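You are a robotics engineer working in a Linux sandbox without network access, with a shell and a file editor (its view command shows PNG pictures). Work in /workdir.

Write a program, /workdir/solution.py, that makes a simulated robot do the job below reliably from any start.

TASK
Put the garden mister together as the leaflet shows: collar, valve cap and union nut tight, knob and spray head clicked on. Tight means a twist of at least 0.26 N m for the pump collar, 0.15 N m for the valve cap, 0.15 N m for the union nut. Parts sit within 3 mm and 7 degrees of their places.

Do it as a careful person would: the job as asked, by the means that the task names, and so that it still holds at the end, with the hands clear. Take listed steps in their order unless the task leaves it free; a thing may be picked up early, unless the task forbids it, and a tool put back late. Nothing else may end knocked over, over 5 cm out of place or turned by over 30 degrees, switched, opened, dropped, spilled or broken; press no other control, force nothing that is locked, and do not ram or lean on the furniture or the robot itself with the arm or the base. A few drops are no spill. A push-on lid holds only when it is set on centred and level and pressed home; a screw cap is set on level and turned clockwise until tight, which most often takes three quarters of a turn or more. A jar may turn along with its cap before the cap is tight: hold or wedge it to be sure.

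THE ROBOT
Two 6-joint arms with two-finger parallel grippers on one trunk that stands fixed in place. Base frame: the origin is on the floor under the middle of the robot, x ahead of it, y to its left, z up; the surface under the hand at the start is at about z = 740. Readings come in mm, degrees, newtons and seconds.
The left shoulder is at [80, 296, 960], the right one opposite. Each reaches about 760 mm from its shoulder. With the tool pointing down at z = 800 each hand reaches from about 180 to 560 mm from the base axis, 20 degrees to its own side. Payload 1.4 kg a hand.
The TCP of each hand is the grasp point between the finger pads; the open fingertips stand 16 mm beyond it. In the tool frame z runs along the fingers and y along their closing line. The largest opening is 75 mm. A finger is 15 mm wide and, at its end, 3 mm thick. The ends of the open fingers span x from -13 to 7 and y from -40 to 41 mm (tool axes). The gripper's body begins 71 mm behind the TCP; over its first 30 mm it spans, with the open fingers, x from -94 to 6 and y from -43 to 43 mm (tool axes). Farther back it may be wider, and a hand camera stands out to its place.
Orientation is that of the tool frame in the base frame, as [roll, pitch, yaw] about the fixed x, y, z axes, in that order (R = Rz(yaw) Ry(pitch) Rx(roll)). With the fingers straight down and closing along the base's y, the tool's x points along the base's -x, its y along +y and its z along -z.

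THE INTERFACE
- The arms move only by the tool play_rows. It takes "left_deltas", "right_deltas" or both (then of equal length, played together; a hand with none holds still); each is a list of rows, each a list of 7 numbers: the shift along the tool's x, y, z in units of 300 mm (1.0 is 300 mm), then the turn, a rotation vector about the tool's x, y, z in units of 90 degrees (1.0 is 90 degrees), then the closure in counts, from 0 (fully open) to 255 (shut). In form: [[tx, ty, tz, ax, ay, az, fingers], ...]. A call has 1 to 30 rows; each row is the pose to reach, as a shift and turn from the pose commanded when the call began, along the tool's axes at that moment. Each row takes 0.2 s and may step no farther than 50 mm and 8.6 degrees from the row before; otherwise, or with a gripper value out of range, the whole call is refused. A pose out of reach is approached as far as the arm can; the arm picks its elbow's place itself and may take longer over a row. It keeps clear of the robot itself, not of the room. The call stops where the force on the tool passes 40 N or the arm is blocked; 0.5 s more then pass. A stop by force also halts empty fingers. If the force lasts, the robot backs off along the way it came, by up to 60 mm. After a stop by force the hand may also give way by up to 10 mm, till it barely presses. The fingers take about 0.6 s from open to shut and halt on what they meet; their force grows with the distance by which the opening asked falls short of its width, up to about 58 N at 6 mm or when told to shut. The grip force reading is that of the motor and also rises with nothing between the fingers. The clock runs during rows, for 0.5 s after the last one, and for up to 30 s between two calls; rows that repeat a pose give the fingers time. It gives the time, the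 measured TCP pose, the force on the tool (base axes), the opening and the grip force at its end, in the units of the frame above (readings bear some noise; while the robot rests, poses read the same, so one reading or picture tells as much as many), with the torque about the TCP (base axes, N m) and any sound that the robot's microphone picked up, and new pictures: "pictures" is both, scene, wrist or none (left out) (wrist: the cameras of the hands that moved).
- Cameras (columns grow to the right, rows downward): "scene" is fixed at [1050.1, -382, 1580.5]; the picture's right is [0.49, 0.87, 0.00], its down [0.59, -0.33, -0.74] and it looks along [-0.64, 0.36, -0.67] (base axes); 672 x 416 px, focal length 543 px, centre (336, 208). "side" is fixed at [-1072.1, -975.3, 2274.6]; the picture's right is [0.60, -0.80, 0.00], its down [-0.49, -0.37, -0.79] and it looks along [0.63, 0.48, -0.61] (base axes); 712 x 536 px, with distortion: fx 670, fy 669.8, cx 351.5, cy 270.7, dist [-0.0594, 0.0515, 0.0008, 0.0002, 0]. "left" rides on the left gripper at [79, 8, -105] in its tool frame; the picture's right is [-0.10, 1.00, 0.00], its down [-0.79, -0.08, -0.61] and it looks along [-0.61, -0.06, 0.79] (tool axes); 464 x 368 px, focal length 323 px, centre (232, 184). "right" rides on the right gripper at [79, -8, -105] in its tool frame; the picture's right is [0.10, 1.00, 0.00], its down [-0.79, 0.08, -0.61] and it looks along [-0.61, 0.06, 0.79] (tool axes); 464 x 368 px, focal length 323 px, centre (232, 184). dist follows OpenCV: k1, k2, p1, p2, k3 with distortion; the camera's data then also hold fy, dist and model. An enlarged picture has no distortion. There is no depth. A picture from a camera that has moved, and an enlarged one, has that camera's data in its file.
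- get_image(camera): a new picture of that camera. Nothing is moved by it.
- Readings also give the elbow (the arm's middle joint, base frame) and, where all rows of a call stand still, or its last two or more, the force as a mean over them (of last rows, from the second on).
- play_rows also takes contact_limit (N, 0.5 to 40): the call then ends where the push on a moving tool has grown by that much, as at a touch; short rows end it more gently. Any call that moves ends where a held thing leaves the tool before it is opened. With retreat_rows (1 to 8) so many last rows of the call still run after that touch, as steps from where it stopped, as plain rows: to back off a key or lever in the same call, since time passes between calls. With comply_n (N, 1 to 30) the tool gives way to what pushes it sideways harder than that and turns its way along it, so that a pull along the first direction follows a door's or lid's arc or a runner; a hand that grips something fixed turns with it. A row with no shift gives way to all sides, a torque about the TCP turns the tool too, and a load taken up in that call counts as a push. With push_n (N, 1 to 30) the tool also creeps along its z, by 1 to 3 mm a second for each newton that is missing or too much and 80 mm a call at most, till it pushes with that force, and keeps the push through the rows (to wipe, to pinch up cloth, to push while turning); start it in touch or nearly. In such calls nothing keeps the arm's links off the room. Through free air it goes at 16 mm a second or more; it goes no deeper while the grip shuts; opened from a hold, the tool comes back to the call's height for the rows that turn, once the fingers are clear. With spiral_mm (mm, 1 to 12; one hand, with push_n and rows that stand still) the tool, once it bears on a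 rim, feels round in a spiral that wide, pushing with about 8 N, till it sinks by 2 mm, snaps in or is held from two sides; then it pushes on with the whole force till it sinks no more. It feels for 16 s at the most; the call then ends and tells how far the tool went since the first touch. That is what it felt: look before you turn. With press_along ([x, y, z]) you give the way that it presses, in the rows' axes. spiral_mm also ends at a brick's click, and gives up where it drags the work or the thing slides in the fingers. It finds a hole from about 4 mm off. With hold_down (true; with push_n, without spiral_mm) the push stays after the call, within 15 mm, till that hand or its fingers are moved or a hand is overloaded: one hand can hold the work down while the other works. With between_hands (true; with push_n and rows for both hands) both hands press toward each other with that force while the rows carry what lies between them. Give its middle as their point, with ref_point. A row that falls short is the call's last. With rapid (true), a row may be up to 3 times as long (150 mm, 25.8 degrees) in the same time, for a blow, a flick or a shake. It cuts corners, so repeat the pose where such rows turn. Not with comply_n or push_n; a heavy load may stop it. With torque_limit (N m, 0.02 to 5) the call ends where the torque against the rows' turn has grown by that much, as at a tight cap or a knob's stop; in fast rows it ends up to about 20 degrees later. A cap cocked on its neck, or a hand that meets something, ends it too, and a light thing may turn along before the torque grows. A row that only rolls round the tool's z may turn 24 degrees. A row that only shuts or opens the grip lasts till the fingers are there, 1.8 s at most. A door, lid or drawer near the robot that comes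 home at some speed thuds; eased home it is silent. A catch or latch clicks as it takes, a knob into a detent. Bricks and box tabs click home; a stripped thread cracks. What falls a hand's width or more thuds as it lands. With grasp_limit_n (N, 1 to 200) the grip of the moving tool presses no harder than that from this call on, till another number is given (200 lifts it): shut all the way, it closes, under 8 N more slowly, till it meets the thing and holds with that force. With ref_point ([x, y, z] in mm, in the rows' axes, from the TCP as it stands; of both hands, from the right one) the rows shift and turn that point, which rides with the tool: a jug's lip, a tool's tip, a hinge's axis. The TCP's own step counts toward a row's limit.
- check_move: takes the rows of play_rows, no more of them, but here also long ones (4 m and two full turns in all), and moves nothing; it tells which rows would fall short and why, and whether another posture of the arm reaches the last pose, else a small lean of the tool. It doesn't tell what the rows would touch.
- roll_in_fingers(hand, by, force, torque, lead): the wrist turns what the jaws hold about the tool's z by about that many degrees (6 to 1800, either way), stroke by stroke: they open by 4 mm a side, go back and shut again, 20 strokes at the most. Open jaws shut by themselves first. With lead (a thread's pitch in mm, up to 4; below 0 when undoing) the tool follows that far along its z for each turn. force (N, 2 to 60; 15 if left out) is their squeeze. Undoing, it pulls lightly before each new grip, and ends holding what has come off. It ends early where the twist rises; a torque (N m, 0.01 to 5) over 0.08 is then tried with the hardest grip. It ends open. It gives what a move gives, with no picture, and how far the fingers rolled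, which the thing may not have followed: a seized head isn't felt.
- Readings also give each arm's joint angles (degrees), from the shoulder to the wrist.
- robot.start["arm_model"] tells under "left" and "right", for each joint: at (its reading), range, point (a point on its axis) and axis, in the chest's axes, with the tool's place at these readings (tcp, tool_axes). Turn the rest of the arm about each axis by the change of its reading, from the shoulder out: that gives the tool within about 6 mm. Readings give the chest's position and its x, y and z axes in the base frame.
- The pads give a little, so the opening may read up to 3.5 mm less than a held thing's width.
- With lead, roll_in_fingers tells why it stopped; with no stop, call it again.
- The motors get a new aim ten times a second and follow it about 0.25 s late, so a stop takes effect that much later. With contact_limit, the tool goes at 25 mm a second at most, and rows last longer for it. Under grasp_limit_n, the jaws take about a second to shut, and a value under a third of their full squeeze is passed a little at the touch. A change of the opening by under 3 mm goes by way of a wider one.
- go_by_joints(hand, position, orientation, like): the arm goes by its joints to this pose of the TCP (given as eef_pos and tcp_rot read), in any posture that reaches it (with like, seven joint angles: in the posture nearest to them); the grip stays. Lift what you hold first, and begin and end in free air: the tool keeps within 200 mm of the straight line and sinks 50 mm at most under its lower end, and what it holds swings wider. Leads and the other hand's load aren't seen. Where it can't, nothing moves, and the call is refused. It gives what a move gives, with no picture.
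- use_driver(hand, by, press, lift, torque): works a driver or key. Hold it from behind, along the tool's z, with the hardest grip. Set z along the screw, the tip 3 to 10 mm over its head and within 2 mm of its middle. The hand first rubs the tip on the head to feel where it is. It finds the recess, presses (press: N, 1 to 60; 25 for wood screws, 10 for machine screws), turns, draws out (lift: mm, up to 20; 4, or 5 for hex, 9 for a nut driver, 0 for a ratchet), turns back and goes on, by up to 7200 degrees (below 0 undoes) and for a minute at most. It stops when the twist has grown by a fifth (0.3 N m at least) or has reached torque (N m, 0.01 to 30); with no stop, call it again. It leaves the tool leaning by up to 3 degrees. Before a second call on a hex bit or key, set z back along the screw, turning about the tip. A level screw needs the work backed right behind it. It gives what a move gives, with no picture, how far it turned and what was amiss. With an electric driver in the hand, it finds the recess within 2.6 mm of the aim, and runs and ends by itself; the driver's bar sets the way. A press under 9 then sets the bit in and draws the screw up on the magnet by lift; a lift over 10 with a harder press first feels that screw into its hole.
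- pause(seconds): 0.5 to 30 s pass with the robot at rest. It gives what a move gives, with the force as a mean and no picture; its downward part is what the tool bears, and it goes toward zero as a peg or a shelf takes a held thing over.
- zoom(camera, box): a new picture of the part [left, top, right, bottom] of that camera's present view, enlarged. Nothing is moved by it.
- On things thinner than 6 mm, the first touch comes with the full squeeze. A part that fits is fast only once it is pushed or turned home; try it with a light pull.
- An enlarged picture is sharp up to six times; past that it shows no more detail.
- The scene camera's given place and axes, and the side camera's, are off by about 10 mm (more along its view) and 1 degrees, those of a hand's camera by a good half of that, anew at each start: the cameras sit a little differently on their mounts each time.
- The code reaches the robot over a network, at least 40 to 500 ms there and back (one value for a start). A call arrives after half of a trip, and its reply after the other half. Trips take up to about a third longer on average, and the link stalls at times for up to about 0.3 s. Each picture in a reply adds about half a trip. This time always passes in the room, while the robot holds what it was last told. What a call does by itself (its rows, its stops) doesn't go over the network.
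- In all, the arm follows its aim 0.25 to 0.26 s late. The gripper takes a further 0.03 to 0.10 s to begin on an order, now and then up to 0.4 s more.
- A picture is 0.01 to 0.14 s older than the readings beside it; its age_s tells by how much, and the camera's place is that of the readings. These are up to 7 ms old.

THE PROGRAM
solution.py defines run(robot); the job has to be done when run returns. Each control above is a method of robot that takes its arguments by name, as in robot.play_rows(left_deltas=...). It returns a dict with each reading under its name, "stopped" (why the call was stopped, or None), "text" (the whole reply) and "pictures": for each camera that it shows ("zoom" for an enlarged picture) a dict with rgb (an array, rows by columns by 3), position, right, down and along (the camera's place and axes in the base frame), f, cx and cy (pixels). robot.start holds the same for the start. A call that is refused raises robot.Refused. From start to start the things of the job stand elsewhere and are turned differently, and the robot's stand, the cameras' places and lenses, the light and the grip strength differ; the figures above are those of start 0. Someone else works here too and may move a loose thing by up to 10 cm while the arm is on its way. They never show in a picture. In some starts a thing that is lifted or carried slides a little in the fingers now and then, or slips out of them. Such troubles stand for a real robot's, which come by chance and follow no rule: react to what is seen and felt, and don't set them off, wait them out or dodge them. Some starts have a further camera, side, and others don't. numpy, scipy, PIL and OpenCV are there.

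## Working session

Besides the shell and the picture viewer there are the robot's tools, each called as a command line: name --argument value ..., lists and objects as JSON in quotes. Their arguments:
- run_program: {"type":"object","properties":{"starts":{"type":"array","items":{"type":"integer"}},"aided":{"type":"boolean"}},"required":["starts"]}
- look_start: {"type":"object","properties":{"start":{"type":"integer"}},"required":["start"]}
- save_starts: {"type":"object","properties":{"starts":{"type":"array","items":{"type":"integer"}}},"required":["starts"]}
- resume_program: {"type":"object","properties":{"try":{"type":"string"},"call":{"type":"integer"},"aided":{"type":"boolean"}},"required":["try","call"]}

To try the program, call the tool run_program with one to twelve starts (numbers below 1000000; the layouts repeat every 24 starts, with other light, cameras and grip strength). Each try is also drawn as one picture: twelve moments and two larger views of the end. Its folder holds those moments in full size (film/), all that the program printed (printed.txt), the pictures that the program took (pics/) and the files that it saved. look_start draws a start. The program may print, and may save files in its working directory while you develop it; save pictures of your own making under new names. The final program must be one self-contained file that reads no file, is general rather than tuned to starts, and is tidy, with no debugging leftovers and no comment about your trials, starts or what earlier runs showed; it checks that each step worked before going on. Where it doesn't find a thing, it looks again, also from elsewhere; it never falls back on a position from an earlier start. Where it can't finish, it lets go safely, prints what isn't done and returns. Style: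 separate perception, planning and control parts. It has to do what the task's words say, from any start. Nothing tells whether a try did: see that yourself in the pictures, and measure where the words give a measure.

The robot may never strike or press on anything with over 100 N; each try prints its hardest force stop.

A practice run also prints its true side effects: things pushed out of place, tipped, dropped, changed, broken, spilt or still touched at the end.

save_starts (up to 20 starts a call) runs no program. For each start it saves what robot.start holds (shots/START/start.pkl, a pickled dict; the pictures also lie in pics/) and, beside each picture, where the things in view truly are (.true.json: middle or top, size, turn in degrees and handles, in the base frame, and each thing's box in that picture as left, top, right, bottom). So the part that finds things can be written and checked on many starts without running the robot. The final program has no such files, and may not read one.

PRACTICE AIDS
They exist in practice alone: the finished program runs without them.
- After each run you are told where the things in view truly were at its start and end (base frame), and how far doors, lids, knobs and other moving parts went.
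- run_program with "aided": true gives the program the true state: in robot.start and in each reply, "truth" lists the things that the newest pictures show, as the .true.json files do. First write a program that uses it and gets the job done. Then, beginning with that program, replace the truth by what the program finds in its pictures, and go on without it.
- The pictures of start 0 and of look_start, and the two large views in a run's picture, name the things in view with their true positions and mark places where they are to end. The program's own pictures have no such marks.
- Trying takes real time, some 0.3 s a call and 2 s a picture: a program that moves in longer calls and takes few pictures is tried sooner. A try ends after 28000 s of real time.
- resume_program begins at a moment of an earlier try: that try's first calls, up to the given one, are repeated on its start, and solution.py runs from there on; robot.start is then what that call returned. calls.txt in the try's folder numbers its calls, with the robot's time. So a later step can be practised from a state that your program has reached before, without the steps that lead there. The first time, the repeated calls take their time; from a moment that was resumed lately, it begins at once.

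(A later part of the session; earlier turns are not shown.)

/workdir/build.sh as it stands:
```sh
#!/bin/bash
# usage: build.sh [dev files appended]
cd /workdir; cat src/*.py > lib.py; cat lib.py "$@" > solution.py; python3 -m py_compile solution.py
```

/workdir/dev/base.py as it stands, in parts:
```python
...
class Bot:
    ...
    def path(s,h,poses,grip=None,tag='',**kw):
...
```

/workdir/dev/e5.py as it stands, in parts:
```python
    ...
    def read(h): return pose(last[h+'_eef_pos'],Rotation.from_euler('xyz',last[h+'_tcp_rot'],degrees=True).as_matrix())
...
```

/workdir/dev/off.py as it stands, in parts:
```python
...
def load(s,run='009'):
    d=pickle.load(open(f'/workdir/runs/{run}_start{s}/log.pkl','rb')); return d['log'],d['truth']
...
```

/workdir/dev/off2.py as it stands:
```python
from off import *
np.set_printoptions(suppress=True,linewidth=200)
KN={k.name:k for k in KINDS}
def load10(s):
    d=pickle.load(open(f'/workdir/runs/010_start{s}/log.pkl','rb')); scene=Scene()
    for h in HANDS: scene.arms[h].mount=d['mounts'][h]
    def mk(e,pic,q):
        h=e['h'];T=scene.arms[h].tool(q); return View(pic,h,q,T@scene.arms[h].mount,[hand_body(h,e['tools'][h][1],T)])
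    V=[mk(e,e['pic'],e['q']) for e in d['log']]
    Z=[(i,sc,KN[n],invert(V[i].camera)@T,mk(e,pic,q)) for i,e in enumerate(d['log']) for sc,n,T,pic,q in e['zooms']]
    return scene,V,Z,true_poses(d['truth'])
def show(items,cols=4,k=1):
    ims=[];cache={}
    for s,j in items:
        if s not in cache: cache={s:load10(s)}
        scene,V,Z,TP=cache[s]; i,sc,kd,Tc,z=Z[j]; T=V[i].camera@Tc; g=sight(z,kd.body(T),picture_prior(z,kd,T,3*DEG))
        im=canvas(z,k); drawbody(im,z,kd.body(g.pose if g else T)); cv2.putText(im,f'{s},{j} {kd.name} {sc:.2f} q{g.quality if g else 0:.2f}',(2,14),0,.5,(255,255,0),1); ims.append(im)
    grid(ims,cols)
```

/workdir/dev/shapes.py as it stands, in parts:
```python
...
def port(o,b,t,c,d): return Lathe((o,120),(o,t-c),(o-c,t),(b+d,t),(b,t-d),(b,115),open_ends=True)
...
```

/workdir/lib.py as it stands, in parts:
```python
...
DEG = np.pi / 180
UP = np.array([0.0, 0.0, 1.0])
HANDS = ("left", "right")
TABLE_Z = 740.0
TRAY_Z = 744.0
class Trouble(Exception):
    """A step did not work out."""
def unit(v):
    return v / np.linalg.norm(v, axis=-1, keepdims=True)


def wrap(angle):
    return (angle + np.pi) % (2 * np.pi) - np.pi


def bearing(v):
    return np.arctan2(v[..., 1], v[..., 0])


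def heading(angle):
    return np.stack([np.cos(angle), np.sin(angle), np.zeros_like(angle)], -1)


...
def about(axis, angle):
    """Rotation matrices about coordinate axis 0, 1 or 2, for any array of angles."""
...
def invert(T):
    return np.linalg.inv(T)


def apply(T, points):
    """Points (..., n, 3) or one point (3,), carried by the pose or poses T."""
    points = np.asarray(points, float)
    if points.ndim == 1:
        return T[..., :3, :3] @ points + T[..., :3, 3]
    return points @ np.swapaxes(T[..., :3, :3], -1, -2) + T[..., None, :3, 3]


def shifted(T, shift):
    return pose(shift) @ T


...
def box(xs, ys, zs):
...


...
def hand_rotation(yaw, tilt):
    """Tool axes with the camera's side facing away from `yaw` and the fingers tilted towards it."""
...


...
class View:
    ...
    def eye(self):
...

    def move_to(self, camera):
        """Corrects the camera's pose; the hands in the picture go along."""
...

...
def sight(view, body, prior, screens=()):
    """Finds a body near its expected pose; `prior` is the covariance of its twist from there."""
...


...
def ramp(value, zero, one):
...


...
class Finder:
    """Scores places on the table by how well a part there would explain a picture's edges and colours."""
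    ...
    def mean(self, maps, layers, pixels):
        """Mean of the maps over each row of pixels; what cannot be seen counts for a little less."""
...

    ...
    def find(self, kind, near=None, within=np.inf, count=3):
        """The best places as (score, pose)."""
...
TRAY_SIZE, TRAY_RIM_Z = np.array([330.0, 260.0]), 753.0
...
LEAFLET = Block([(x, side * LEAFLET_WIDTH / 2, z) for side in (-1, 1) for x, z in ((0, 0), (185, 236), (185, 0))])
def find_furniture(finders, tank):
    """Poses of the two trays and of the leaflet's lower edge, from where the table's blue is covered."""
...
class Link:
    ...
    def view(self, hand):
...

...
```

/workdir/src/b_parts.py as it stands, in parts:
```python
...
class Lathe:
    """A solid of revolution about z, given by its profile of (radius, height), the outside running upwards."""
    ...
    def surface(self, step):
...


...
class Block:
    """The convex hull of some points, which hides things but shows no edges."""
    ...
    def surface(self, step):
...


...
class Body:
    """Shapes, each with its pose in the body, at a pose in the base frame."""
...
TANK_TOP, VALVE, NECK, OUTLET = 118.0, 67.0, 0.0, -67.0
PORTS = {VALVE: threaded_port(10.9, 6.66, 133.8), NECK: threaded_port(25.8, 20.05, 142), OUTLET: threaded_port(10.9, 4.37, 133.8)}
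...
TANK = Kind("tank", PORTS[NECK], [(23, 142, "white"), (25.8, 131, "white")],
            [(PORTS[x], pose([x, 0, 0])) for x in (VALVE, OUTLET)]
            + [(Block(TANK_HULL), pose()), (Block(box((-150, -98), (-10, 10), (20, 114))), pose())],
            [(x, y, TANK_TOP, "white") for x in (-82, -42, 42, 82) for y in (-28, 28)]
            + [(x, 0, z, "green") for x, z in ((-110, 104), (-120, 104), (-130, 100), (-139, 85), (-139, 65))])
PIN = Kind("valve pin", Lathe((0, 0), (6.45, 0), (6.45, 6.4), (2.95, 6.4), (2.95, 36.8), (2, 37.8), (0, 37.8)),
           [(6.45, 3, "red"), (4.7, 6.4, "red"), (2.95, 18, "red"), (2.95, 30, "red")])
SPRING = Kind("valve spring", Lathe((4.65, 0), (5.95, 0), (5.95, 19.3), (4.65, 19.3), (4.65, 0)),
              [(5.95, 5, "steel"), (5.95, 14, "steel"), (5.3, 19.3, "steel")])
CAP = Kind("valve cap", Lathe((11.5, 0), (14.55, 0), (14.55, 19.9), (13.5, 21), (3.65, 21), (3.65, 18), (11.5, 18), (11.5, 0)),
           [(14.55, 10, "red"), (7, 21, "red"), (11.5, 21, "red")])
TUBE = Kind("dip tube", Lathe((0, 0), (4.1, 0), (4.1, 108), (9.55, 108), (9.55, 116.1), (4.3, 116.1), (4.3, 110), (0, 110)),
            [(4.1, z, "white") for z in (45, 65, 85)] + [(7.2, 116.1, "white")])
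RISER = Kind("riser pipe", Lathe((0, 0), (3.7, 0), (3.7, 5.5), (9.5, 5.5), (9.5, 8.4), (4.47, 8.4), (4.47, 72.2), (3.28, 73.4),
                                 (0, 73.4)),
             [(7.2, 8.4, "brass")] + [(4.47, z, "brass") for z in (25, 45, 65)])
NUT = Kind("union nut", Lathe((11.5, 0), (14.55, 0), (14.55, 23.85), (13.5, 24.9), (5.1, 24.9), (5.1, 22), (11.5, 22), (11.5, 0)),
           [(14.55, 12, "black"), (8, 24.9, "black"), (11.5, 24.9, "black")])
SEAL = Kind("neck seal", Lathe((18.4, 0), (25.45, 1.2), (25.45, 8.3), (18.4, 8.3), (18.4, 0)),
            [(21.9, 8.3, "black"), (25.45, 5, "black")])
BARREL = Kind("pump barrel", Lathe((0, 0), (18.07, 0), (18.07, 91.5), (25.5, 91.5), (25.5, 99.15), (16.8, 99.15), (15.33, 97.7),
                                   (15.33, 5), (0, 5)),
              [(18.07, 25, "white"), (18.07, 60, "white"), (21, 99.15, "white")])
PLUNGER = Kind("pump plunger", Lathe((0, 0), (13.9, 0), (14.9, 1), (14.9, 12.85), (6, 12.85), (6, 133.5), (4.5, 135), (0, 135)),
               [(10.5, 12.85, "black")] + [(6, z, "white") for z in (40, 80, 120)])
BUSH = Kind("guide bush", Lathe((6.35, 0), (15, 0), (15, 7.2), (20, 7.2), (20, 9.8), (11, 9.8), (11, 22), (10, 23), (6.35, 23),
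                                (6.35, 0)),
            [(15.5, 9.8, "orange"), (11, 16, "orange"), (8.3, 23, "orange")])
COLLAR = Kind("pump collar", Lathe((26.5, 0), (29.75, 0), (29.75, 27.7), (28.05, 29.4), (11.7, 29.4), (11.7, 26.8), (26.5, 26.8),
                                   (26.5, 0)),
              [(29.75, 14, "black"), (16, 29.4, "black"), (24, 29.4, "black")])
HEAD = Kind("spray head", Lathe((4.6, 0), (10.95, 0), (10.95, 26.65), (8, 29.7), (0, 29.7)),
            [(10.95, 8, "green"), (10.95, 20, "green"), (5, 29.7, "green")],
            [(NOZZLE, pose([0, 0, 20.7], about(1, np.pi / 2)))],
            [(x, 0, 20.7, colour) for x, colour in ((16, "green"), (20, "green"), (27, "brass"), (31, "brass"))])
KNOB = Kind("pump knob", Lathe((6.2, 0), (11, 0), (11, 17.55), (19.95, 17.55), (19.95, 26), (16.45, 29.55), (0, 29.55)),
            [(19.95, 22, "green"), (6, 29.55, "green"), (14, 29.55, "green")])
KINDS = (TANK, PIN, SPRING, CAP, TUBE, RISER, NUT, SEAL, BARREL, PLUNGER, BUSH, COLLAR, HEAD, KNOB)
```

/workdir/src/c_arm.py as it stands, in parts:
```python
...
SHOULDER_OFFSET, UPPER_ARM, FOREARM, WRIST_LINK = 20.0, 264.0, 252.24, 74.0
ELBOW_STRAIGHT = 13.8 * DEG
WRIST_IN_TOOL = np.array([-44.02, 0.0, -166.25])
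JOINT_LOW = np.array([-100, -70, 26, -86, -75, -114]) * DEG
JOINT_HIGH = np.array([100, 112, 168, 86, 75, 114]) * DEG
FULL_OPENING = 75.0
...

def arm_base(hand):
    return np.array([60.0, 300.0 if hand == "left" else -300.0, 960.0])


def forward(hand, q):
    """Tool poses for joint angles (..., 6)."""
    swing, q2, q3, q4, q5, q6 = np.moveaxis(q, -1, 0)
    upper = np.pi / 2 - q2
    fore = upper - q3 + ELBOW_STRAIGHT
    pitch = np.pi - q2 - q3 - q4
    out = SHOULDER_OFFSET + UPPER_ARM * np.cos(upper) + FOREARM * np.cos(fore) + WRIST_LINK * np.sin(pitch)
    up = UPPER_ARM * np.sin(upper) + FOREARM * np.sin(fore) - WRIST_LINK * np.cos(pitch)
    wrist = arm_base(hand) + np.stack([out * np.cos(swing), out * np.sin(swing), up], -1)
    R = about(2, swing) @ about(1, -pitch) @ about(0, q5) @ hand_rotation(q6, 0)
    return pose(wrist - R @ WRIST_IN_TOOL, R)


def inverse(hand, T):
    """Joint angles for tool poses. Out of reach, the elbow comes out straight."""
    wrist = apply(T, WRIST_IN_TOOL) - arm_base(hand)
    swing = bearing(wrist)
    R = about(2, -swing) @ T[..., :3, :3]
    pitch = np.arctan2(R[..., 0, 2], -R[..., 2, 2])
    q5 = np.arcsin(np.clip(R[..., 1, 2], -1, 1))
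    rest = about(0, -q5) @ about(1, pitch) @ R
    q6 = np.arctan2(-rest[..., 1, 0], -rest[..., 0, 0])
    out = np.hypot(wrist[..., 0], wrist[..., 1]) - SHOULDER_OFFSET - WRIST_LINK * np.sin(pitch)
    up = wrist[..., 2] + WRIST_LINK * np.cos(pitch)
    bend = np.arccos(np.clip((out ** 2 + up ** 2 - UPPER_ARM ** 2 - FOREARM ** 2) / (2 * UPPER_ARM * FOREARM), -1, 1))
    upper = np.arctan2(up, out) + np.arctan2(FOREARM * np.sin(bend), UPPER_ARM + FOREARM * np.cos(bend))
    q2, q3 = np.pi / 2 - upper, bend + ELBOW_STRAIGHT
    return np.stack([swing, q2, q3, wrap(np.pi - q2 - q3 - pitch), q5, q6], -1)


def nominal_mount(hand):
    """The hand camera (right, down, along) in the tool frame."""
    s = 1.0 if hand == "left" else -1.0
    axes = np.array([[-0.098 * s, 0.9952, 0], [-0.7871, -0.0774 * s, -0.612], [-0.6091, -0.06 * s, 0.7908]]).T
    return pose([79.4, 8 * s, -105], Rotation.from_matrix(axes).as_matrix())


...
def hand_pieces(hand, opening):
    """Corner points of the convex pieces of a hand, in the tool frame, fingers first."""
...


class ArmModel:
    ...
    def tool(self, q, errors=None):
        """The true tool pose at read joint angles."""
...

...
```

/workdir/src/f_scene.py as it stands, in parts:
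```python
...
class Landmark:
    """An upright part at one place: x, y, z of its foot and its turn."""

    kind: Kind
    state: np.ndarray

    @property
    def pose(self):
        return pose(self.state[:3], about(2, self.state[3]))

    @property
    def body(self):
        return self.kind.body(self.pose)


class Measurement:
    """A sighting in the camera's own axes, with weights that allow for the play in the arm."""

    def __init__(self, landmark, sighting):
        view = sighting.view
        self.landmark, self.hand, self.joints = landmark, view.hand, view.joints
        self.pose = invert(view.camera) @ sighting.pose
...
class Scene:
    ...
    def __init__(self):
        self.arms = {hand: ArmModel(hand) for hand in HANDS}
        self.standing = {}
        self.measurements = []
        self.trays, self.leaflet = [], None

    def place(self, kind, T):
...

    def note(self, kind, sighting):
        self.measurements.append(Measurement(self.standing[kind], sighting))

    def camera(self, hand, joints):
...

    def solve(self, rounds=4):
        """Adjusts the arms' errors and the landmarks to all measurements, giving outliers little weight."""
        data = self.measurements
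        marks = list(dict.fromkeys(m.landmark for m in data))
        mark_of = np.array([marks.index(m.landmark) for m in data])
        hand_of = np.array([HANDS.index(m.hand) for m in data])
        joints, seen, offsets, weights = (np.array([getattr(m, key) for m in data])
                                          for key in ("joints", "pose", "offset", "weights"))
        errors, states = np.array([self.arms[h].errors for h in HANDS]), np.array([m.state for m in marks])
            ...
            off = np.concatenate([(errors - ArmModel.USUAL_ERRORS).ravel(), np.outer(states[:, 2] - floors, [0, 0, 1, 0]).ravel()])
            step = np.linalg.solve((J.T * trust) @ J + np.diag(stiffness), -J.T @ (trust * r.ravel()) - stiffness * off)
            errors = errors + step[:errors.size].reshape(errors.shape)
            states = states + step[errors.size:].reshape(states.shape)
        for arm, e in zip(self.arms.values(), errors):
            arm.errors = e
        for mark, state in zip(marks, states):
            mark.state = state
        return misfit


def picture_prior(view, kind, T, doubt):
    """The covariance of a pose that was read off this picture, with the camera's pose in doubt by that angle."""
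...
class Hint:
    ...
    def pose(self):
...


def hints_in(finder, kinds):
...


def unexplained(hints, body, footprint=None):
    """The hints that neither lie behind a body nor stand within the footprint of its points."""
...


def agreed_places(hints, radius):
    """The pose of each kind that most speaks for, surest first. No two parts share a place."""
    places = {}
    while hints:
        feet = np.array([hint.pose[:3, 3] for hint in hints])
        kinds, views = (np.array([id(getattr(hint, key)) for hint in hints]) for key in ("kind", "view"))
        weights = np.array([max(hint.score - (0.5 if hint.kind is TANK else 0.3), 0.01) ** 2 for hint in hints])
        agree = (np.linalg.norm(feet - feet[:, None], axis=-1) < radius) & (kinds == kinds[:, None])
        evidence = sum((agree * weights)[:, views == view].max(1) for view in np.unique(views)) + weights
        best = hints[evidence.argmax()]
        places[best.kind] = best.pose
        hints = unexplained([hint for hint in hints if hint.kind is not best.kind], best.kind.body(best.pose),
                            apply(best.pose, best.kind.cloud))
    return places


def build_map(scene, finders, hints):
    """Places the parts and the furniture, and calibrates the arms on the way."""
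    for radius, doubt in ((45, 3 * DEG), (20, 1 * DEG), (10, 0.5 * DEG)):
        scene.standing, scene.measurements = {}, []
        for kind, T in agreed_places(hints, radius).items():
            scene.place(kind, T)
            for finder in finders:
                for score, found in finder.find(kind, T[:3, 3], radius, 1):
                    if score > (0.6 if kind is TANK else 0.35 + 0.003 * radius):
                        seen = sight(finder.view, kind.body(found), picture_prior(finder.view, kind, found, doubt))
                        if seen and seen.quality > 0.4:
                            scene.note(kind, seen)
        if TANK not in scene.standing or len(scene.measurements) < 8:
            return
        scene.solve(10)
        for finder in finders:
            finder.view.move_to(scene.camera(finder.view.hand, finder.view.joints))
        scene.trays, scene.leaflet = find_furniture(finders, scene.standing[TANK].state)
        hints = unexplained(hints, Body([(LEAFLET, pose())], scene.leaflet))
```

View /workdir/tmp/v.png

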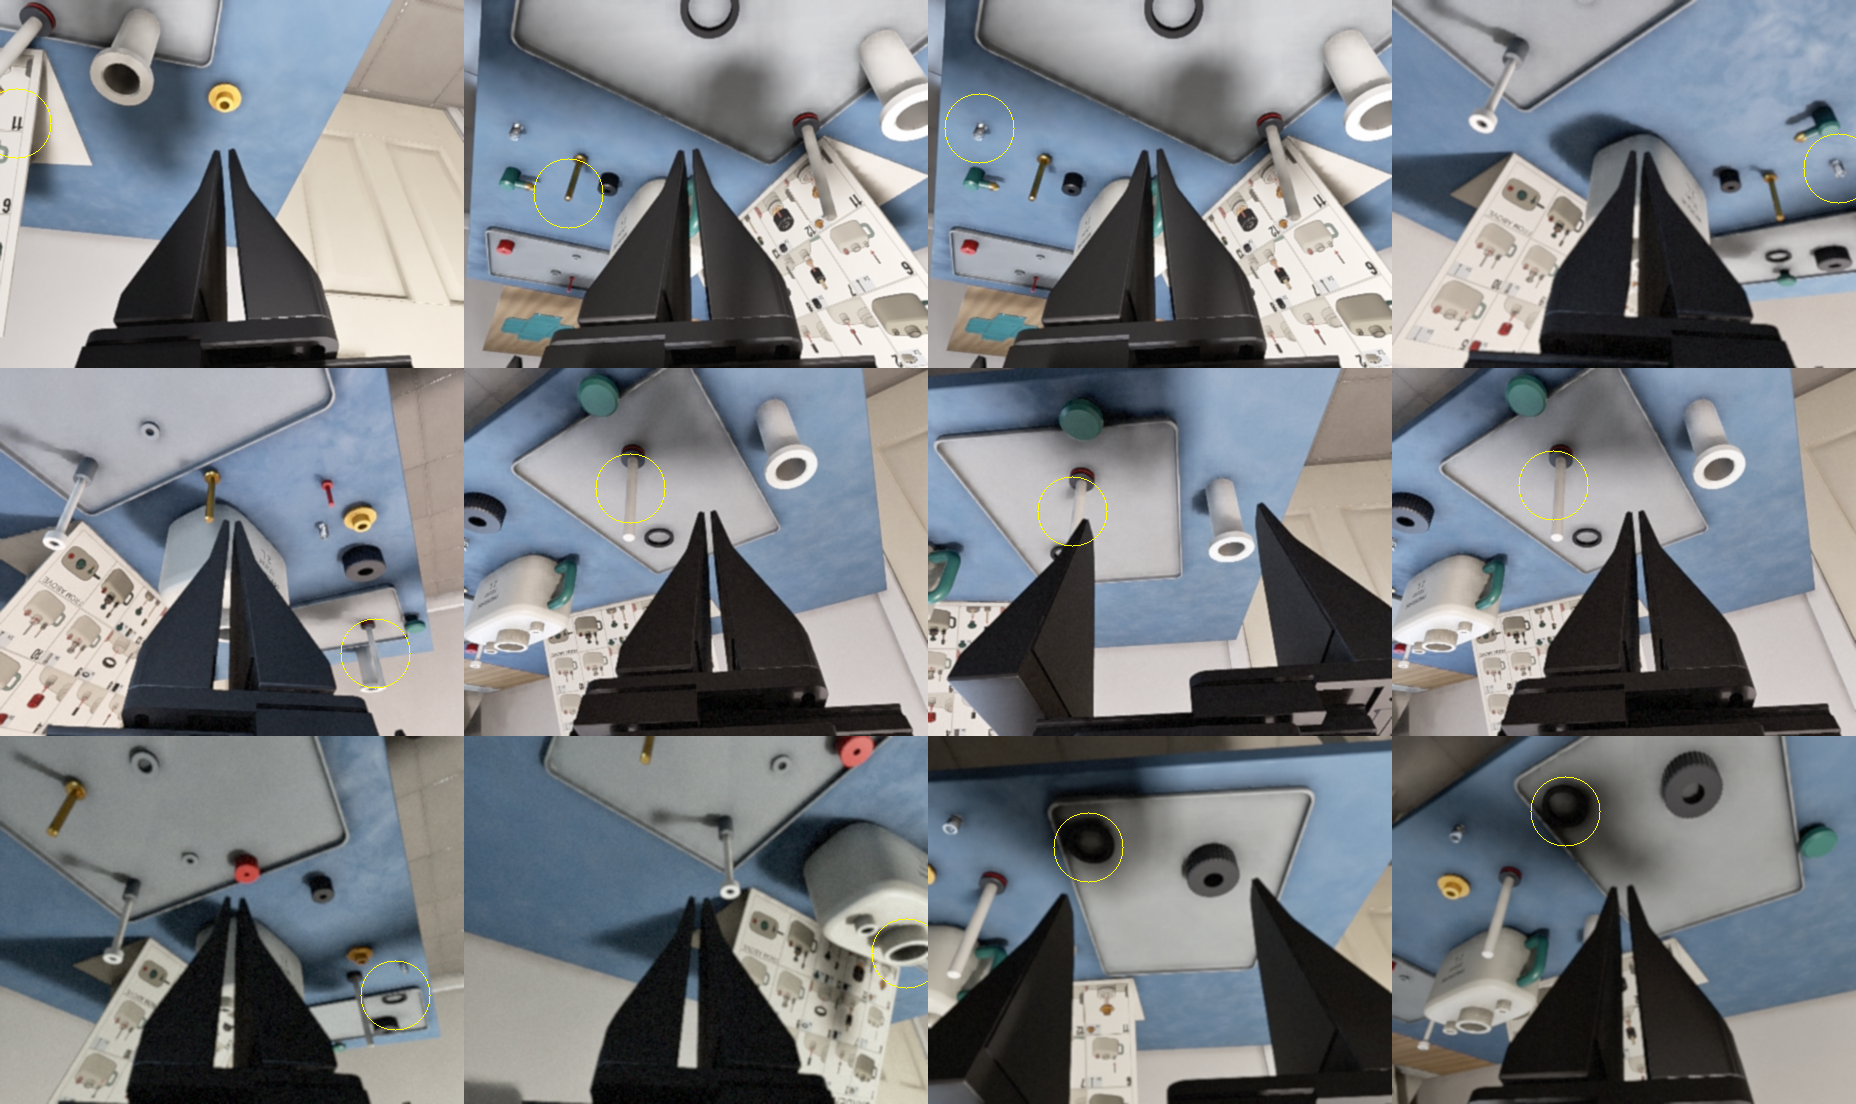

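```bash
cd /workdir && python3 - <<'E'
s=open('src/f_scene.py').read()
a=s.index('def agreed_places'); b=s.index('def build_map')
s=s[:a]+'''def likeliest(hints, radius):
    """The hint that most speaks for. The spring glints like many things, so it comes last."""
    feet = np.array([hint.pose[:3, 3] for hint in hints])
    kinds, views = (np.array([id(getattr(hint, key)) for hint in hints]) for key in ("kind", "view"))
    ranges = np.linalg.norm(feet - [hint.view.eye for hint in hints], axis=1)
    weights = np.array([max(hint.score - (0.5 if hint.kind is TANK else 0.3), 0.01) ** 2 * (0.05 if hint.kind is SPRING else 1)
                        for hint in hints]) * ramp(ranges, 850, 400).clip(0.02)
    agree = (np.linalg.norm(feet - feet[:, None], axis=-1) < radius) & (kinds == kinds[:, None])
    return hints[(sum((agree * weights)[:, views == view].max(1) for view in np.unique(views)) + weights).argmax()]


def left_open(hints, kind, T):
    """The hints that still count once a part is known to be at T."""
    return unexplained([hint for hint in hints if hint.kind is not kind], kind.body(T), apply(T, kind.cloud))


def note_everywhere(scene, kind, finders, radius, doubt):
    """Notes a placed part in all pictures that show it."""
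    for finder in finders:
        for score, T in finder.find(kind, scene.standing[kind].state, radius, 1):
            if score > (0.6 if kind is TANK else 0.35 + 0.003 * radius):
                seen = sight(finder.view, kind.body(T), picture_prior(finder.view, kind, T, doubt))
                if seen and seen.quality > 0.4:
                    scene.note(kind, seen)


def calibrate(scene, finders, hints):
    """Fits the arms' errors to the likeliest places of the parts, and finds the furniture."""
    for radius, doubt in ((45, 3 * DEG), (18, 1 * DEG)):
        scene.standing, scene.measurements, rest = {}, [], hints
        while rest:
            best = likeliest(rest, radius)
            scene.place(best.kind, best.pose)
            note_everywhere(scene, best.kind, finders, radius, doubt)
            rest = left_open(rest, best.kind, best.pose)
        if TANK not in scene.standing or len(scene.measurements) < 8:
            raise Trouble("too few parts show in the pictures")
        scene.solve(10, [finder.view for finder in finders])
        scene.trays, scene.leaflet = find_furniture(finders, scene.standing[TANK].state)
        hints = unexplained(hints, Body([(LEAFLET, pose())], scene.leaflet))


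'''
s=s.replace("def solve(self, rounds=4):","def solve(self, rounds=4, views=()):")
s=s.replace('''        return misfit
''','''        for view in views:
            view.move_to(self.camera(view.hand, view.joints))
''')
s=s.replace('''        self.trays, self.leaflet = [], None
''','''        self.trays, self.leaflet, self.tube_holder = [], None, None
        self.fitted = {}
''')
s=s.replace('''    def note(self''','''    @property
    def tank(self):
        return self.standing[TANK].pose

    def poses(self):
        """All parts that are not in a hand, by kind."""
        return {**{kind: mark.pose for kind, mark in self.standing.items()},
                **{kind: self.tank @ seat for kind, seat in self.fitted.items()}}

    def mister(self):
        """The tank with what has been fitted to it."""
        return Body(TANK.body(pose()).pieces + [(shape, seat @ T) for kind, seat in self.fitted.items()
                                                for shape, T in kind.body(pose()).pieces], self.tank)

    def note(self''',1)
open('src/f_scene.py','w').write(s)
E
cat >> src/b_parts.py <<'E'
@dataclass
class Step:
    """A line of the leaflet. Heights of a part are those of its foot above the table."""

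    kind: Kind
    port: float        # where along the tank it goes
    seat: float        # its height when home
    low: float         # how near its foot the fingers reach
    width: float       # its width there
    squeeze: float     # N
    twist: float = 0   # N m at which it counts as tight, if it is screwed on
    clicks: bool = False

    def place(self, height=None):
        """Its pose on the tank."""
        return pose([self.port, 0, self.seat if height is None else height], about(2, -np.pi / 2))


STEPS = (
    Step(PIN, VALVE, 120, 26, 5.9, 20),
    Step(SPRING, VALVE, 127, 11, 11.9, 12),
    Step(CAP, VALVE, 122, 8, 28.5, 25, twist=0.15),
    Step(TUBE, OUTLET, 25.8, 105, 19, 25),
    Step(RISER, OUTLET, 137, 45, 8.9, 25),
    Step(NUT, OUTLET, 124, 10, 28.5, 25, twist=0.15),
    Step(SEAL, NECK, 139, 2, 50, 6),
    Step(BARREL, NECK, 55, 89, 50, 25),
    Step(PLUNGER, NECK, 60, 108, 12, 25),
    Step(BUSH, NECK, 148, 12.5, 22, 20),
    Step(COLLAR, NECK, 131, 11, 58.5, 30, twist=0.26),
    Step(HEAD, OUTLET, 197, 12, 22, 40, clicks=True),
    Step(KNOB, NECK, 179, 14, 40, 40, clicks=True),
)


E
python3 - <<'E'
s=open('/workdir/src/c_arm.py').read()
a=s.index('def forward'); b=s.index('def inverse')
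s=s[:a]+'''def skeleton(hand, q):
    """Shoulder, elbow and the two ends of the wrist link, (..., 4, 3), for joint angles (..., 6)."""
    upper = q[..., 1]
    fore, link = upper + q[..., 2] - ELBOW_STRAIGHT, q[..., 1:4].sum(-1)
    angles = np.stack([np.full_like(upper, np.pi / 2), upper, fore, link], -1)[..., None]
    directions = np.sin(angles) * heading(q[..., :1]) + np.cos(angles) * UP
    return arm_base(hand) + np.cumsum(directions * [[SHOULDER_OFFSET], [UPPER_ARM], [FOREARM], [WRIST_LINK]], -2)


def forward(hand, q):
    """Tool poses for joint angles (..., 6)."""
    R = about(2, q[..., 0]) @ about(1, q[..., 1:4].sum(-1) - np.pi) @ about(0, q[..., 4]) @ hand_rotation(q[..., 5], 0)
    return pose(skeleton(hand, q)[..., 3, :] - R @ WRIST_IN_TOOL, R)


'''+s[b:]
s=s.replace('def arm_base(hand):','''def other(hand):
    return HANDS[hand == HANDS[0]]


def outward(hand):
    """The sign of y on that hand's side."""
    return 1.0 if hand == "left" else -1.0


def arm_base(hand):''').replace('300.0 if hand == "left" else -300.0','300.0 * outward(hand)').replace('s = 1.0 if hand == "left" else -1.0','s = outward(hand)')
open('/workdir/src/c_arm.py','w').write(s)
E
cat > src/g_room.py <<'E'
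# ======================================================================================
# Planning: clearance and routes
# ======================================================================================

LINK_RADIUS = 45.0
TRUNK = Block(box((120, 125), (-370, 370), (TABLE_Z, 1020))).surface(25)
TUBE_HOLDER = Lathe((10, 0), (10, 31), (4, 31))


class Solids:
    """A hand, with what it holds, as convex pieces in the tool frame. The fingertips may come closest to things."""

    def __init__(self, hand, opening, load=None):
        pieces = hand_pieces(hand, opening)
        margins = [0, 0, 2, 2] + [5] * (len(pieces) - 4)
        if load is not None:
            pieces, margins = pieces + [load], margins + [0]
        blocks = [Block(piece, margin) for piece, margin in zip(pieces, margins)]
        self.hand, self.corners = hand, np.concatenate(pieces)
        self.drops = np.repeat(margins, [len(piece) for piece in pieces]) + np.where(np.arange(len(self.corners)) < 16, -30, 0)
        self.planes = np.concatenate([block.planes for block in blocks])
        self.starts = np.cumsum([0] + [len(block.planes) for block in blocks[:-1]])
        self.bounds = self.corners.min(0) - 35, self.corners.max(0) + 35

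    def gap(self, points):
        points = points[((points > self.bounds[0]) & (points < self.bounds[1])).all(1)]
        if not len(points):
            return 30.0
        return np.maximum.reduceat(points @ self.planes[:, :3].T + self.planes[:, 3], self.starts, axis=1).min()


def load_corners(kind, grip):
    """Corners of a prism around a held part, in the tool frame."""
    ring = 1.08 * kind.radius * heading(np.arange(8) * np.pi / 4)
    return apply(grip, np.concatenate([ring, ring + kind.height * UP, [m[:3] for m in kind.marks] or ring]))


def arm_cloud(arm, q, opening):
    """Points all over an arm and its hand."""
    bones = skeleton(arm.hand, q)
    balls = np.concatenate([np.linspace(a, b, 8) for a, b in zip(bones[:-1], bones[1:])])
    around = LINK_RADIUS * unit(box(*[(-1, 1e-3, 1)] * 3))
    hand = np.concatenate([Block(piece).surface(25) for piece in hand_pieces(arm.hand, opening)])
    points = np.concatenate([(balls[:, None] + around).reshape(-1, 3), apply(arm.tool(q), hand)])
    return points[np.unique(np.round(points / 12), axis=0, return_index=True)[1]]


def furniture_cloud(scene):
    points = [TRUNK]
    outline = box((-0.5, 0.5), (-0.5, 0.5), (0,))[[0, 1, 3, 2, 0]]
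    for tray in scene.trays:
        for inset, z in ((0, TRAY_RIM_Z), (8, TRAY_RIM_Z), (0, TRAY_Z + 3), (8, TRAY_Z + 3)):
            corners = outline * np.append(TRAY_SIZE - inset, 0) + (z - TABLE_Z) * UP
            points += [apply(tray, np.linspace(a, b, 80)) for a, b in zip(corners[:-1], corners[1:])]
    if scene.leaflet is not None:
        sheet = LEAFLET.surface(8)
        points.append(apply(scene.leaflet, sheet[np.unique(np.round(sheet / 12), axis=0, return_index=True)[1]]))
    if scene.tube_holder is not None:
        points.append(apply(scene.tube_holder, TUBE_HOLDER.surface(5)))
    return np.concatenate(points)


class Room:
    """What an arm has to keep clear of: the table, the things on it, and points of the other arm."""

    def __init__(self, scene, without=(), other_arm=np.zeros((0, 3))):
        parts = [apply(T, kind.cloud) for kind, T in scene.poses().items() if kind not in without]
        self.arms, self.other_arm = scene.arms, other_arm
        self.points = np.concatenate([furniture_cloud(scene)] + parts)
        self.tall = self.points[(self.points[:, 2] > 800) & (self.points[:, 0] > 130)][::3]

    def clearance(self, solids, joints):
        """The least gap, up to 30 mm, at each of some joint angles."""
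        joints = np.atleast_2d(joints)
        poses, gaps = self.arms[solids.hand].tool(joints), []
        for T, bones in zip(poses, skeleton(solids.hand, joints)):
            local, gap = invert(T), (apply(T, solids.corners)[:, 2] - solids.drops).min() - TRAY_Z
            for points, tall, margin in ((self.points, self.tall, 0), (self.other_arm, self.other_arm, 18)):
                gap = min(gap, solids.gap(apply(local, points)) - margin * (solids.gap(apply(local, points)) < 30 if margin else 0))
                for a, b in zip(bones[1:-1], bones[2:]) if len(tall) else ():
                    nearest = a + np.clip((tall - a) @ (b - a) / ((b - a) @ (b - a)), 0, 1)[:, None] * (b - a)
                    gap = min(gap, np.sqrt(((tall - nearest) ** 2).sum(1).min()) - LINK_RADIUS - margin)
            gaps.append(min(gap, 30))
        return np.array(gaps)


def stance(hand, azimuth, reach, height, turn=0, tilt=15):
    """A tool pose given about the arm's base, in degrees that count towards the arm's own side."""
    side = outward(hand) * DEG
    position = arm_base(hand) * [1, 1, 0] + reach * heading(azimuth * side) + height * UP
    return pose(position, hand_rotation((azimuth + turn) * side, tilt * DEG))


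def parked(hand):
    return inverse(hand, stance(hand, 35, 280, 1040))


def plan_route(room, solids, start, goal):
    """Stops on a way by the joints. The gap it keeps grows with the distance from either end."""
    arm = room.arms[solids.hand]
    ends, end_gaps = arm.tool(np.array([start, goal]))[:, :3, 3], room.clearance(solids, [start, goal])

    def free(stops):
        for a, b in zip(stops[:-1], stops[1:]):
            joints = np.linspace(a, b, int(abs(b - a).max() / (1.5 * DEG)) + 2)
            away = np.linalg.norm(arm.tool(joints)[:, None, :3, 3] - ends, axis=-1)
            needed = np.minimum((np.minimum(end_gaps, 8) + 0.15 * away).min(1), 18) - 1.5
            if any((room.clearance(solids, joints[k::4]) < needed[k::4]).any() for k in range(min(4, len(joints)))):
                return False
        return True

    def raised(q, fraction):
        return q + fraction * (inverse(solids.hand, stance(solids.hand, 0, 300, 1090)) - q) * [0, 1, 1, 1, 1, 0]

    rng = np.random.default_rng(0)
    routes = [[]] + [[raised(start, a), raised(goal, b)] for a, b in sorted(
        ((a, b) for a in (0, 0.2, 0.4, 0.7, 1) for b in (0, 0.2, 0.4, 0.7, 1) if a + b), key=sum)]
    routes += [[np.clip(raised(q, rng.random()) + rng.normal(0, 12 * DEG, 6), JOINT_LOW + 0.1, JOINT_HIGH - 0.1)
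                for q in (start, goal)] for _ in range(80)]
    for stops in routes:
        if free([start, *stops, goal]):
            return [*stops, goal]
    raise Trouble("there is no free way for the arm")


E
python3 - <<'E'
s=open('/workdir/src/g_room.py').read()
s=s.replace("""                gap = min(gap, solids.gap(apply(local, points)) - margin * (solids.gap(apply(local, points)) < 30 if margin else 0))
""","""                gap = min(gap, solids.gap(apply(local, points)) - margin)
""").replace("""        if not len(points):
            return 30.0
""","""        if not len(points):
            return np.inf
""").replace("self.corners.min(0) - 35, self.corners.max(0) + 35","self.corners.min(0) - 40, self.corners.max(0) + 40")
open('/workdir/src/g_room.py','w').write(s)
E
cat > src/h_grasp.py <<'E'
# ======================================================================================
# Planning: grasps, screwing strokes and viewpoints
# ======================================================================================
# A hand takes an upright part with its closing line level. Its tilt stays the same from pick to place; its yaw is free.

PINCH = np.array([1.0, 0.0, 14.0])
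FINGERTIP = np.array([[7.0, 0, 16.3], [-4.0, 0, 16.3]])
TILTS = np.arange(0, 61, 5) * DEG
YAWS = np.arange(-175, 180, 5) * DEG
BACK_OFF = 70.0


def grasp_poses(foot, low, yaws, tilt):
    """Tool poses whose fingers reach down to `low` above a part's foot."""
    R = hand_rotation(yaws, tilt)
    drop = -((FINGERTIP - PINCH) @ hand_rotation(0.0, tilt)[2]).min()
    return pose(foot + (low + drop) * UP - R @ PINCH, R)


def backed(T, way=BACK_OFF):
    return T @ pose([0, 0, -way])


def stack_top(scene, step):
    """The height of the highest thing at a step's port."""
    tops = [seat[2, 3] + kind.height for kind, seat in scene.fitted.items() if abs(seat[0, 3] - step.port) < 5]
    return max(tops + [PORTS[step.port].profile[:, 1].max()])


def ease(room, solids, paths, least_gap=1.5):
    """How well each path of tool poses (n, k, 4, 4) can be followed: 0 at best, minus infinity if not at all."""
    arm = room.arms[solids.hand]
    slack, scores = arm.slack(paths).min(1), np.full(len(paths), -np.inf)
    for i in np.flatnonzero(slack > 2 * DEG):
        joints = arm.joints(paths[i])
        gap = room.clearance(solids, joints[0]).min()
        gap = min(gap, room.clearance(solids, joints[1:]).min(initial=30)) if gap > least_gap else gap
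        if gap > least_gap:
            scores[i] = -4 * ramp(gap, 9, 0) ** 2 - 2 * ramp(slack[i], 25 * DEG, 0) ** 2 - 0.3 * joints[0, 4] ** 2
    return scores


@dataclass
class Grasp:
    hand: str
    tilt: float
    low: float
    opening: float
    pick_yaw: float
    place_yaw: float
    score: float


def pick_ease(room, step, T, hand, tilt, low, opening):
    tools = grasp_poses(T[:3, 3], low, YAWS, tilt)
    lift = shifted(tools, (45 if step.kind is TUBE else 30) * UP)
    scores = ease(room, Solids(hand, opening), np.stack([tools, backed(tools, 15), backed(tools, 40), backed(tools), lift], 1))
    if step.kind.extras:
        fingers, extras = Solids(hand, step.width), apply(T, step.kind.cloud)
        extras = extras[np.linalg.norm((extras - T[:3, 3])[:, :2], axis=1) > step.kind.radius + 1]
        scores[[fingers.gap(apply(invert(tool), extras)) < 2 for tool in tools]] = -np.inf
    return scores


def place_ease(room, scene, step, hand, tilt, low):
    tools = grasp_poses(apply(scene.tank, step.place()[:3, 3]), low, YAWS, tilt)
    rise = (stack_top(scene, step) + 25 - step.seat) * UP
    paths = np.stack([tools, shifted(tools, rise / 2), shifted(tools, rise), backed(tools, 20), backed(tools)], 1)
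    return ease(room, Solids(hand, step.width + 9), paths)


def run_lengths(free):
    """For each yaw, how far a hand can turn clockwise from it while `free` holds."""
    lengths = np.zeros(len(free))
    for i in np.flatnonzero(free[1:] & free[:-1]) + 1:
        lengths[i] = lengths[i - 1] + YAWS[1] - YAWS[0]
    return lengths


def plan_grasp(scene, step):
    """The best way to take a standing part and put it in its place with one hand, or None."""
    room, T, options = Room(scene, without=[step.kind]), scene.standing[step.kind].pose, []
    for hand in HANDS:
        for tilt in TILTS:
            if options and max(g.score for g in options) > -tilt / (30 * DEG):
                break
            place = place_ease(room, scene, step, hand, tilt, step.low)
            if step.twist:
                place -= 3 * ramp(run_lengths(np.isfinite(place)), 90 * DEG, 0)
            for opening, cost in ((step.width + 16, 0), (step.width + 9, 0.7)) if np.isfinite(place).any() else ():
                total = pick_ease(room, step, T, hand, tilt, step.low, min(opening, FULL_OPENING))[:, None] + place
                if step.kind.marks:
                    turn = bearing((scene.tank @ step.place())[:3, 0]) - bearing(T[:3, 0])
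                    total[abs(wrap(YAWS - YAWS[:, None] - turn)) > 2.6 * DEG] = -np.inf
                i, j = np.unravel_index(total.argmax(), total.shape)
                if np.isfinite(total[i, j]):
                    options.append(Grasp(hand, tilt, step.low, opening, YAWS[i], YAWS[j], total[i, j] - cost - tilt / (30 * DEG)))
    return max(options, key=lambda g: g.score, default=None)


def plan_viewpoint(room, hand, spot, features, screens, other_eye=None):
    """Joint angles from which a hand's camera sees the features near a spot well, and across the other camera's view."""
    arm = room.arms[hand]
    yaw, tilt, right, down, reach = (a.ravel() for a in np.meshgrid(
        YAWS[::2], np.arange(0, 60, 12) * DEG, (-0.45, 0, 0.45), (-0.38, -0.22), (210, 260, 320, 400)))
    R = hand_rotation(yaw, tilt)
    rays = np.einsum("nij,nj->ni", R @ arm.mount[:3, :3], unit(np.stack([right, down, np.ones_like(right)], -1)))
    eyes = spot - reach[:, None] * rays
    tools = pose(eyes - R @ arm.mount[:3, 3], R)
    information = (np.eye(3) - rays[:, None] * rays[..., None]) / (reach[:, None, None] + 200) ** 2 + 1e-7 * np.eye(3)
    if other_eye is not None:
        information += (np.eye(3) - np.outer(*[unit(spot - other_eye)] * 2)) / 350 ** 2
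    scores = -np.log(np.trace(invert(information), axis1=1, axis2=2)) / 2 - 1.5 * (np.arcsin(-rays[:, 2]) - 33 * DEG) ** 2
    scores[arm.slack(tools) < 6 * DEG] = -np.inf
    solids, best = Solids(hand, 3), (-np.inf, None)
    for i in np.argsort(-scores):
        if scores[i] <= best[0]:
            break
        hidden = [np.mean([body.blocks(eyes[i], points) for body in screens], 0).astype(bool).mean() for points in features]
        score = scores[i] + 1.2 * np.log(1.02 - np.array(hidden)).mean() - 0.03
        if score > best[0] and room.clearance(solids, arm.joints(tools[i]))[0] > 15:
            best = score, arm.joints(tools[i])
    return best[1]


E
./build.sh; cat > tmp/t11.py <<'E'
import sys; sys.path.insert(0,'/workdir/dev')
from off2 import *
import os
def truescene(s):
    f=f'/workdir/tmp/furn{s}.pkl'
    scene,V,Z,TP=load10(s)
    if not os.path.exists(f):
        F=[Finder(v) for v in V]; calibrate(scene,F,[h for x in F for h in hints_in(x,KINDS)])
        pickle.dump(({h:a.errors for h,a in scene.arms.items()},scene.trays,scene.leaflet,{k.name:m.state for k,m in scene.standing.items()}),open(f,'wb'))
    e,scene.trays,scene.leaflet,st=pickle.load(open(f,'rb'))
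    m=np.median([st[k.name][:3]-TP[k][:3,3] for k in KINDS if k.name in st],0)*[1,1,0]
    for h in HANDS: scene.arms[h].errors=e[h]
    for k in KINDS:
        scene.place(k,shifted(TP[k],m))
        if k.name in st and np.linalg.norm(st[k.name][:2]-scene.standing[k].state[:2])<8: scene.standing[k].state[:2]=st[k.name][:2]
        else: print('   off',k.name)
    scene.tube_holder=scene.standing[TUBE].pose
    return scene
if __name__=='__main__':
  for s in map(int,sys.argv[1:]):
    scene=truescene(s); out=[]; t=time.time()
    for st in STEPS:
        g=plan_grasp(scene,st); out.append(st.kind.name.split()[-1][:4]+':'+(f'{g.hand[0]}{g.tilt/DEG:.0f}/{g.score:.1f}' if g else 'NONE'))
        del scene.standing[st.kind]; scene.fitted[st.kind]=st.place()
    print(s,f'{time.time()-t:.0f}s',' '.join(out),flush=True)
E
export OMP_NUM_THREADS=1; (python3 tmp/t11.py 0 1 2 3 4 5 > tmp/a.txt 2>&1 & python3 tmp/t11.py 6 7 8 9 10 11 > tmp/b.txt 2>&1; wait); cat tmp/a.txt tmp/b.txt
```

```text
0 36s pin:l30/-1.0 spri:l45/-3.3 cap:l20/-0.7 tube:r45/-2.8 pipe:l20/-0.7 nut:r50/-1.9 seal:l15/-1.7 barr:l30/-2.2 plun:l25/-0.9 bush:l40/-2.0 coll:l15/-1.4 head:NONE knob:l15/-1.3
1 21s pin:r35/-1.2 spri:r40/-1.8 cap:r45/-1.6 tube:r50/-3.2 pipe:r50/-2.0 nut:r50/-3.2 seal:l45/-6.9 barr:r55/-3.1 plun:r50/-1.7 bush:l50/-2.5 coll:l50/-9.3 head:NONE knob:r45/-1.6
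2 28s pin:r20/-0.7 spri:r30/-1.4 cap:r45/-1.8 tube:r40/-2.9 pipe:r35/-1.3 nut:r45/-1.8 seal:l45/-3.0 barr:l55/-3.3 plun:l50/-1.8 bush:r30/-1.7 coll:r40/-1.9 head:r40/-1.4 knob:r50/-3.5
3 32s pin:l15/-0.5 spri:r50/-4.5 cap:l35/-1.2 tube:r35/-2.9 pipe:r30/-1.0 nut:r40/-1.5 seal:l20/-2.1 barr:l30/-2.2 plun:l30/-1.0 bush:l25/-1.4 coll:l45/-1.7 head:r35/-1.3 knob:l25/-0.8
4 35s pin:l35/-1.2 spri:l25/-1.5 cap:r45/-2.8 tube:r30/-2.2 pipe:r25/-0.8 nut:r35/-1.3 seal:l25/-2.1 barr:l30/-2.3 plun:l35/-1.2 bush:l25/-1.6 coll:l50/-3.0 head:NONE knob:l25/-1.0
5 23s pin:r45/-1.5 spri:l40/-2.1 cap:l40/-1.9 tube:r35/-2.6 pipe:r25/-0.9 nut:r35/-1.2 seal:r45/-4.9 barr:l45/-2.8 plun:l50/-1.7 bush:r40/-2.0 coll:l50/-3.1 head:r30/-1.1 knob:r40/-1.5
   off dip tube
6 21s pin:r35/-1.2 spri:r40/-2.1 cap:r40/-1.5 tube:r55/-3.5 pipe:r50/-1.8 nut:r50/-7.0 seal:r40/-2.4 barr:l45/-2.8 plun:r50/-1.7 bush:l40/-1.9 coll:l50/-4.2 head:l40/-1.4 knob:l40/-1.6
7 29s pin:r20/-0.7 spri:r20/-1.2 cap:r25/-0.9 tube:r55/-3.1 pipe:l40/-1.4 nut:r50/-3.8 seal:l30/-2.2 barr:l35/-2.4 plun:l40/-1.5 bush:l35/-1.8 coll:l40/-1.5 head:r50/-3.6 knob:l35/-1.2
8 30s pin:r20/-0.8 spri:r30/-1.4 cap:r25/-1.1 tube:r40/-3.0 pipe:l30/-1.0 nut:l45/-1.8 seal:l40/-2.9 barr:l50/-3.0 plun:l45/-1.5 bush:l40/-2.1 coll:r45/-2.1 head:NONE knob:l40/-1.4
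9 28s pin:r30/-1.1 spri:r35/-1.5 cap:r35/-1.4 tube:r50/-3.3 pipe:r45/-1.5 nut:l35/-1.3 seal:l25/-2.5 barr:l40/-2.8 plun:l40/-1.3 bush:l35/-1.9 coll:l50/-4.1 head:r45/-4.9 knob:l35/-1.2
10 36s pin:r20/-0.7 spri:l20/-1.2 cap:r35/-1.2 tube:r40/-2.6 pipe:l30/-1.1 nut:r40/-2.8 seal:l20/-2.0 barr:l30/-2.2 plun:l45/-1.5 bush:l25/-1.5 coll:l35/-1.3 head:NONE knob:NONE
11 39s pin:r20/-0.7 spri:l20/-1.6 cap:r25/-0.9 tube:r50/-3.2 pipe:l20/-0.7 nut:r50/-3.1 seal:l15/-2.0 barr:l30/-2.3 plun:l30/-1.0 bush:l50/-2.5 coll:l25/-2.8 head:NONE knob:l25/-0.9
```

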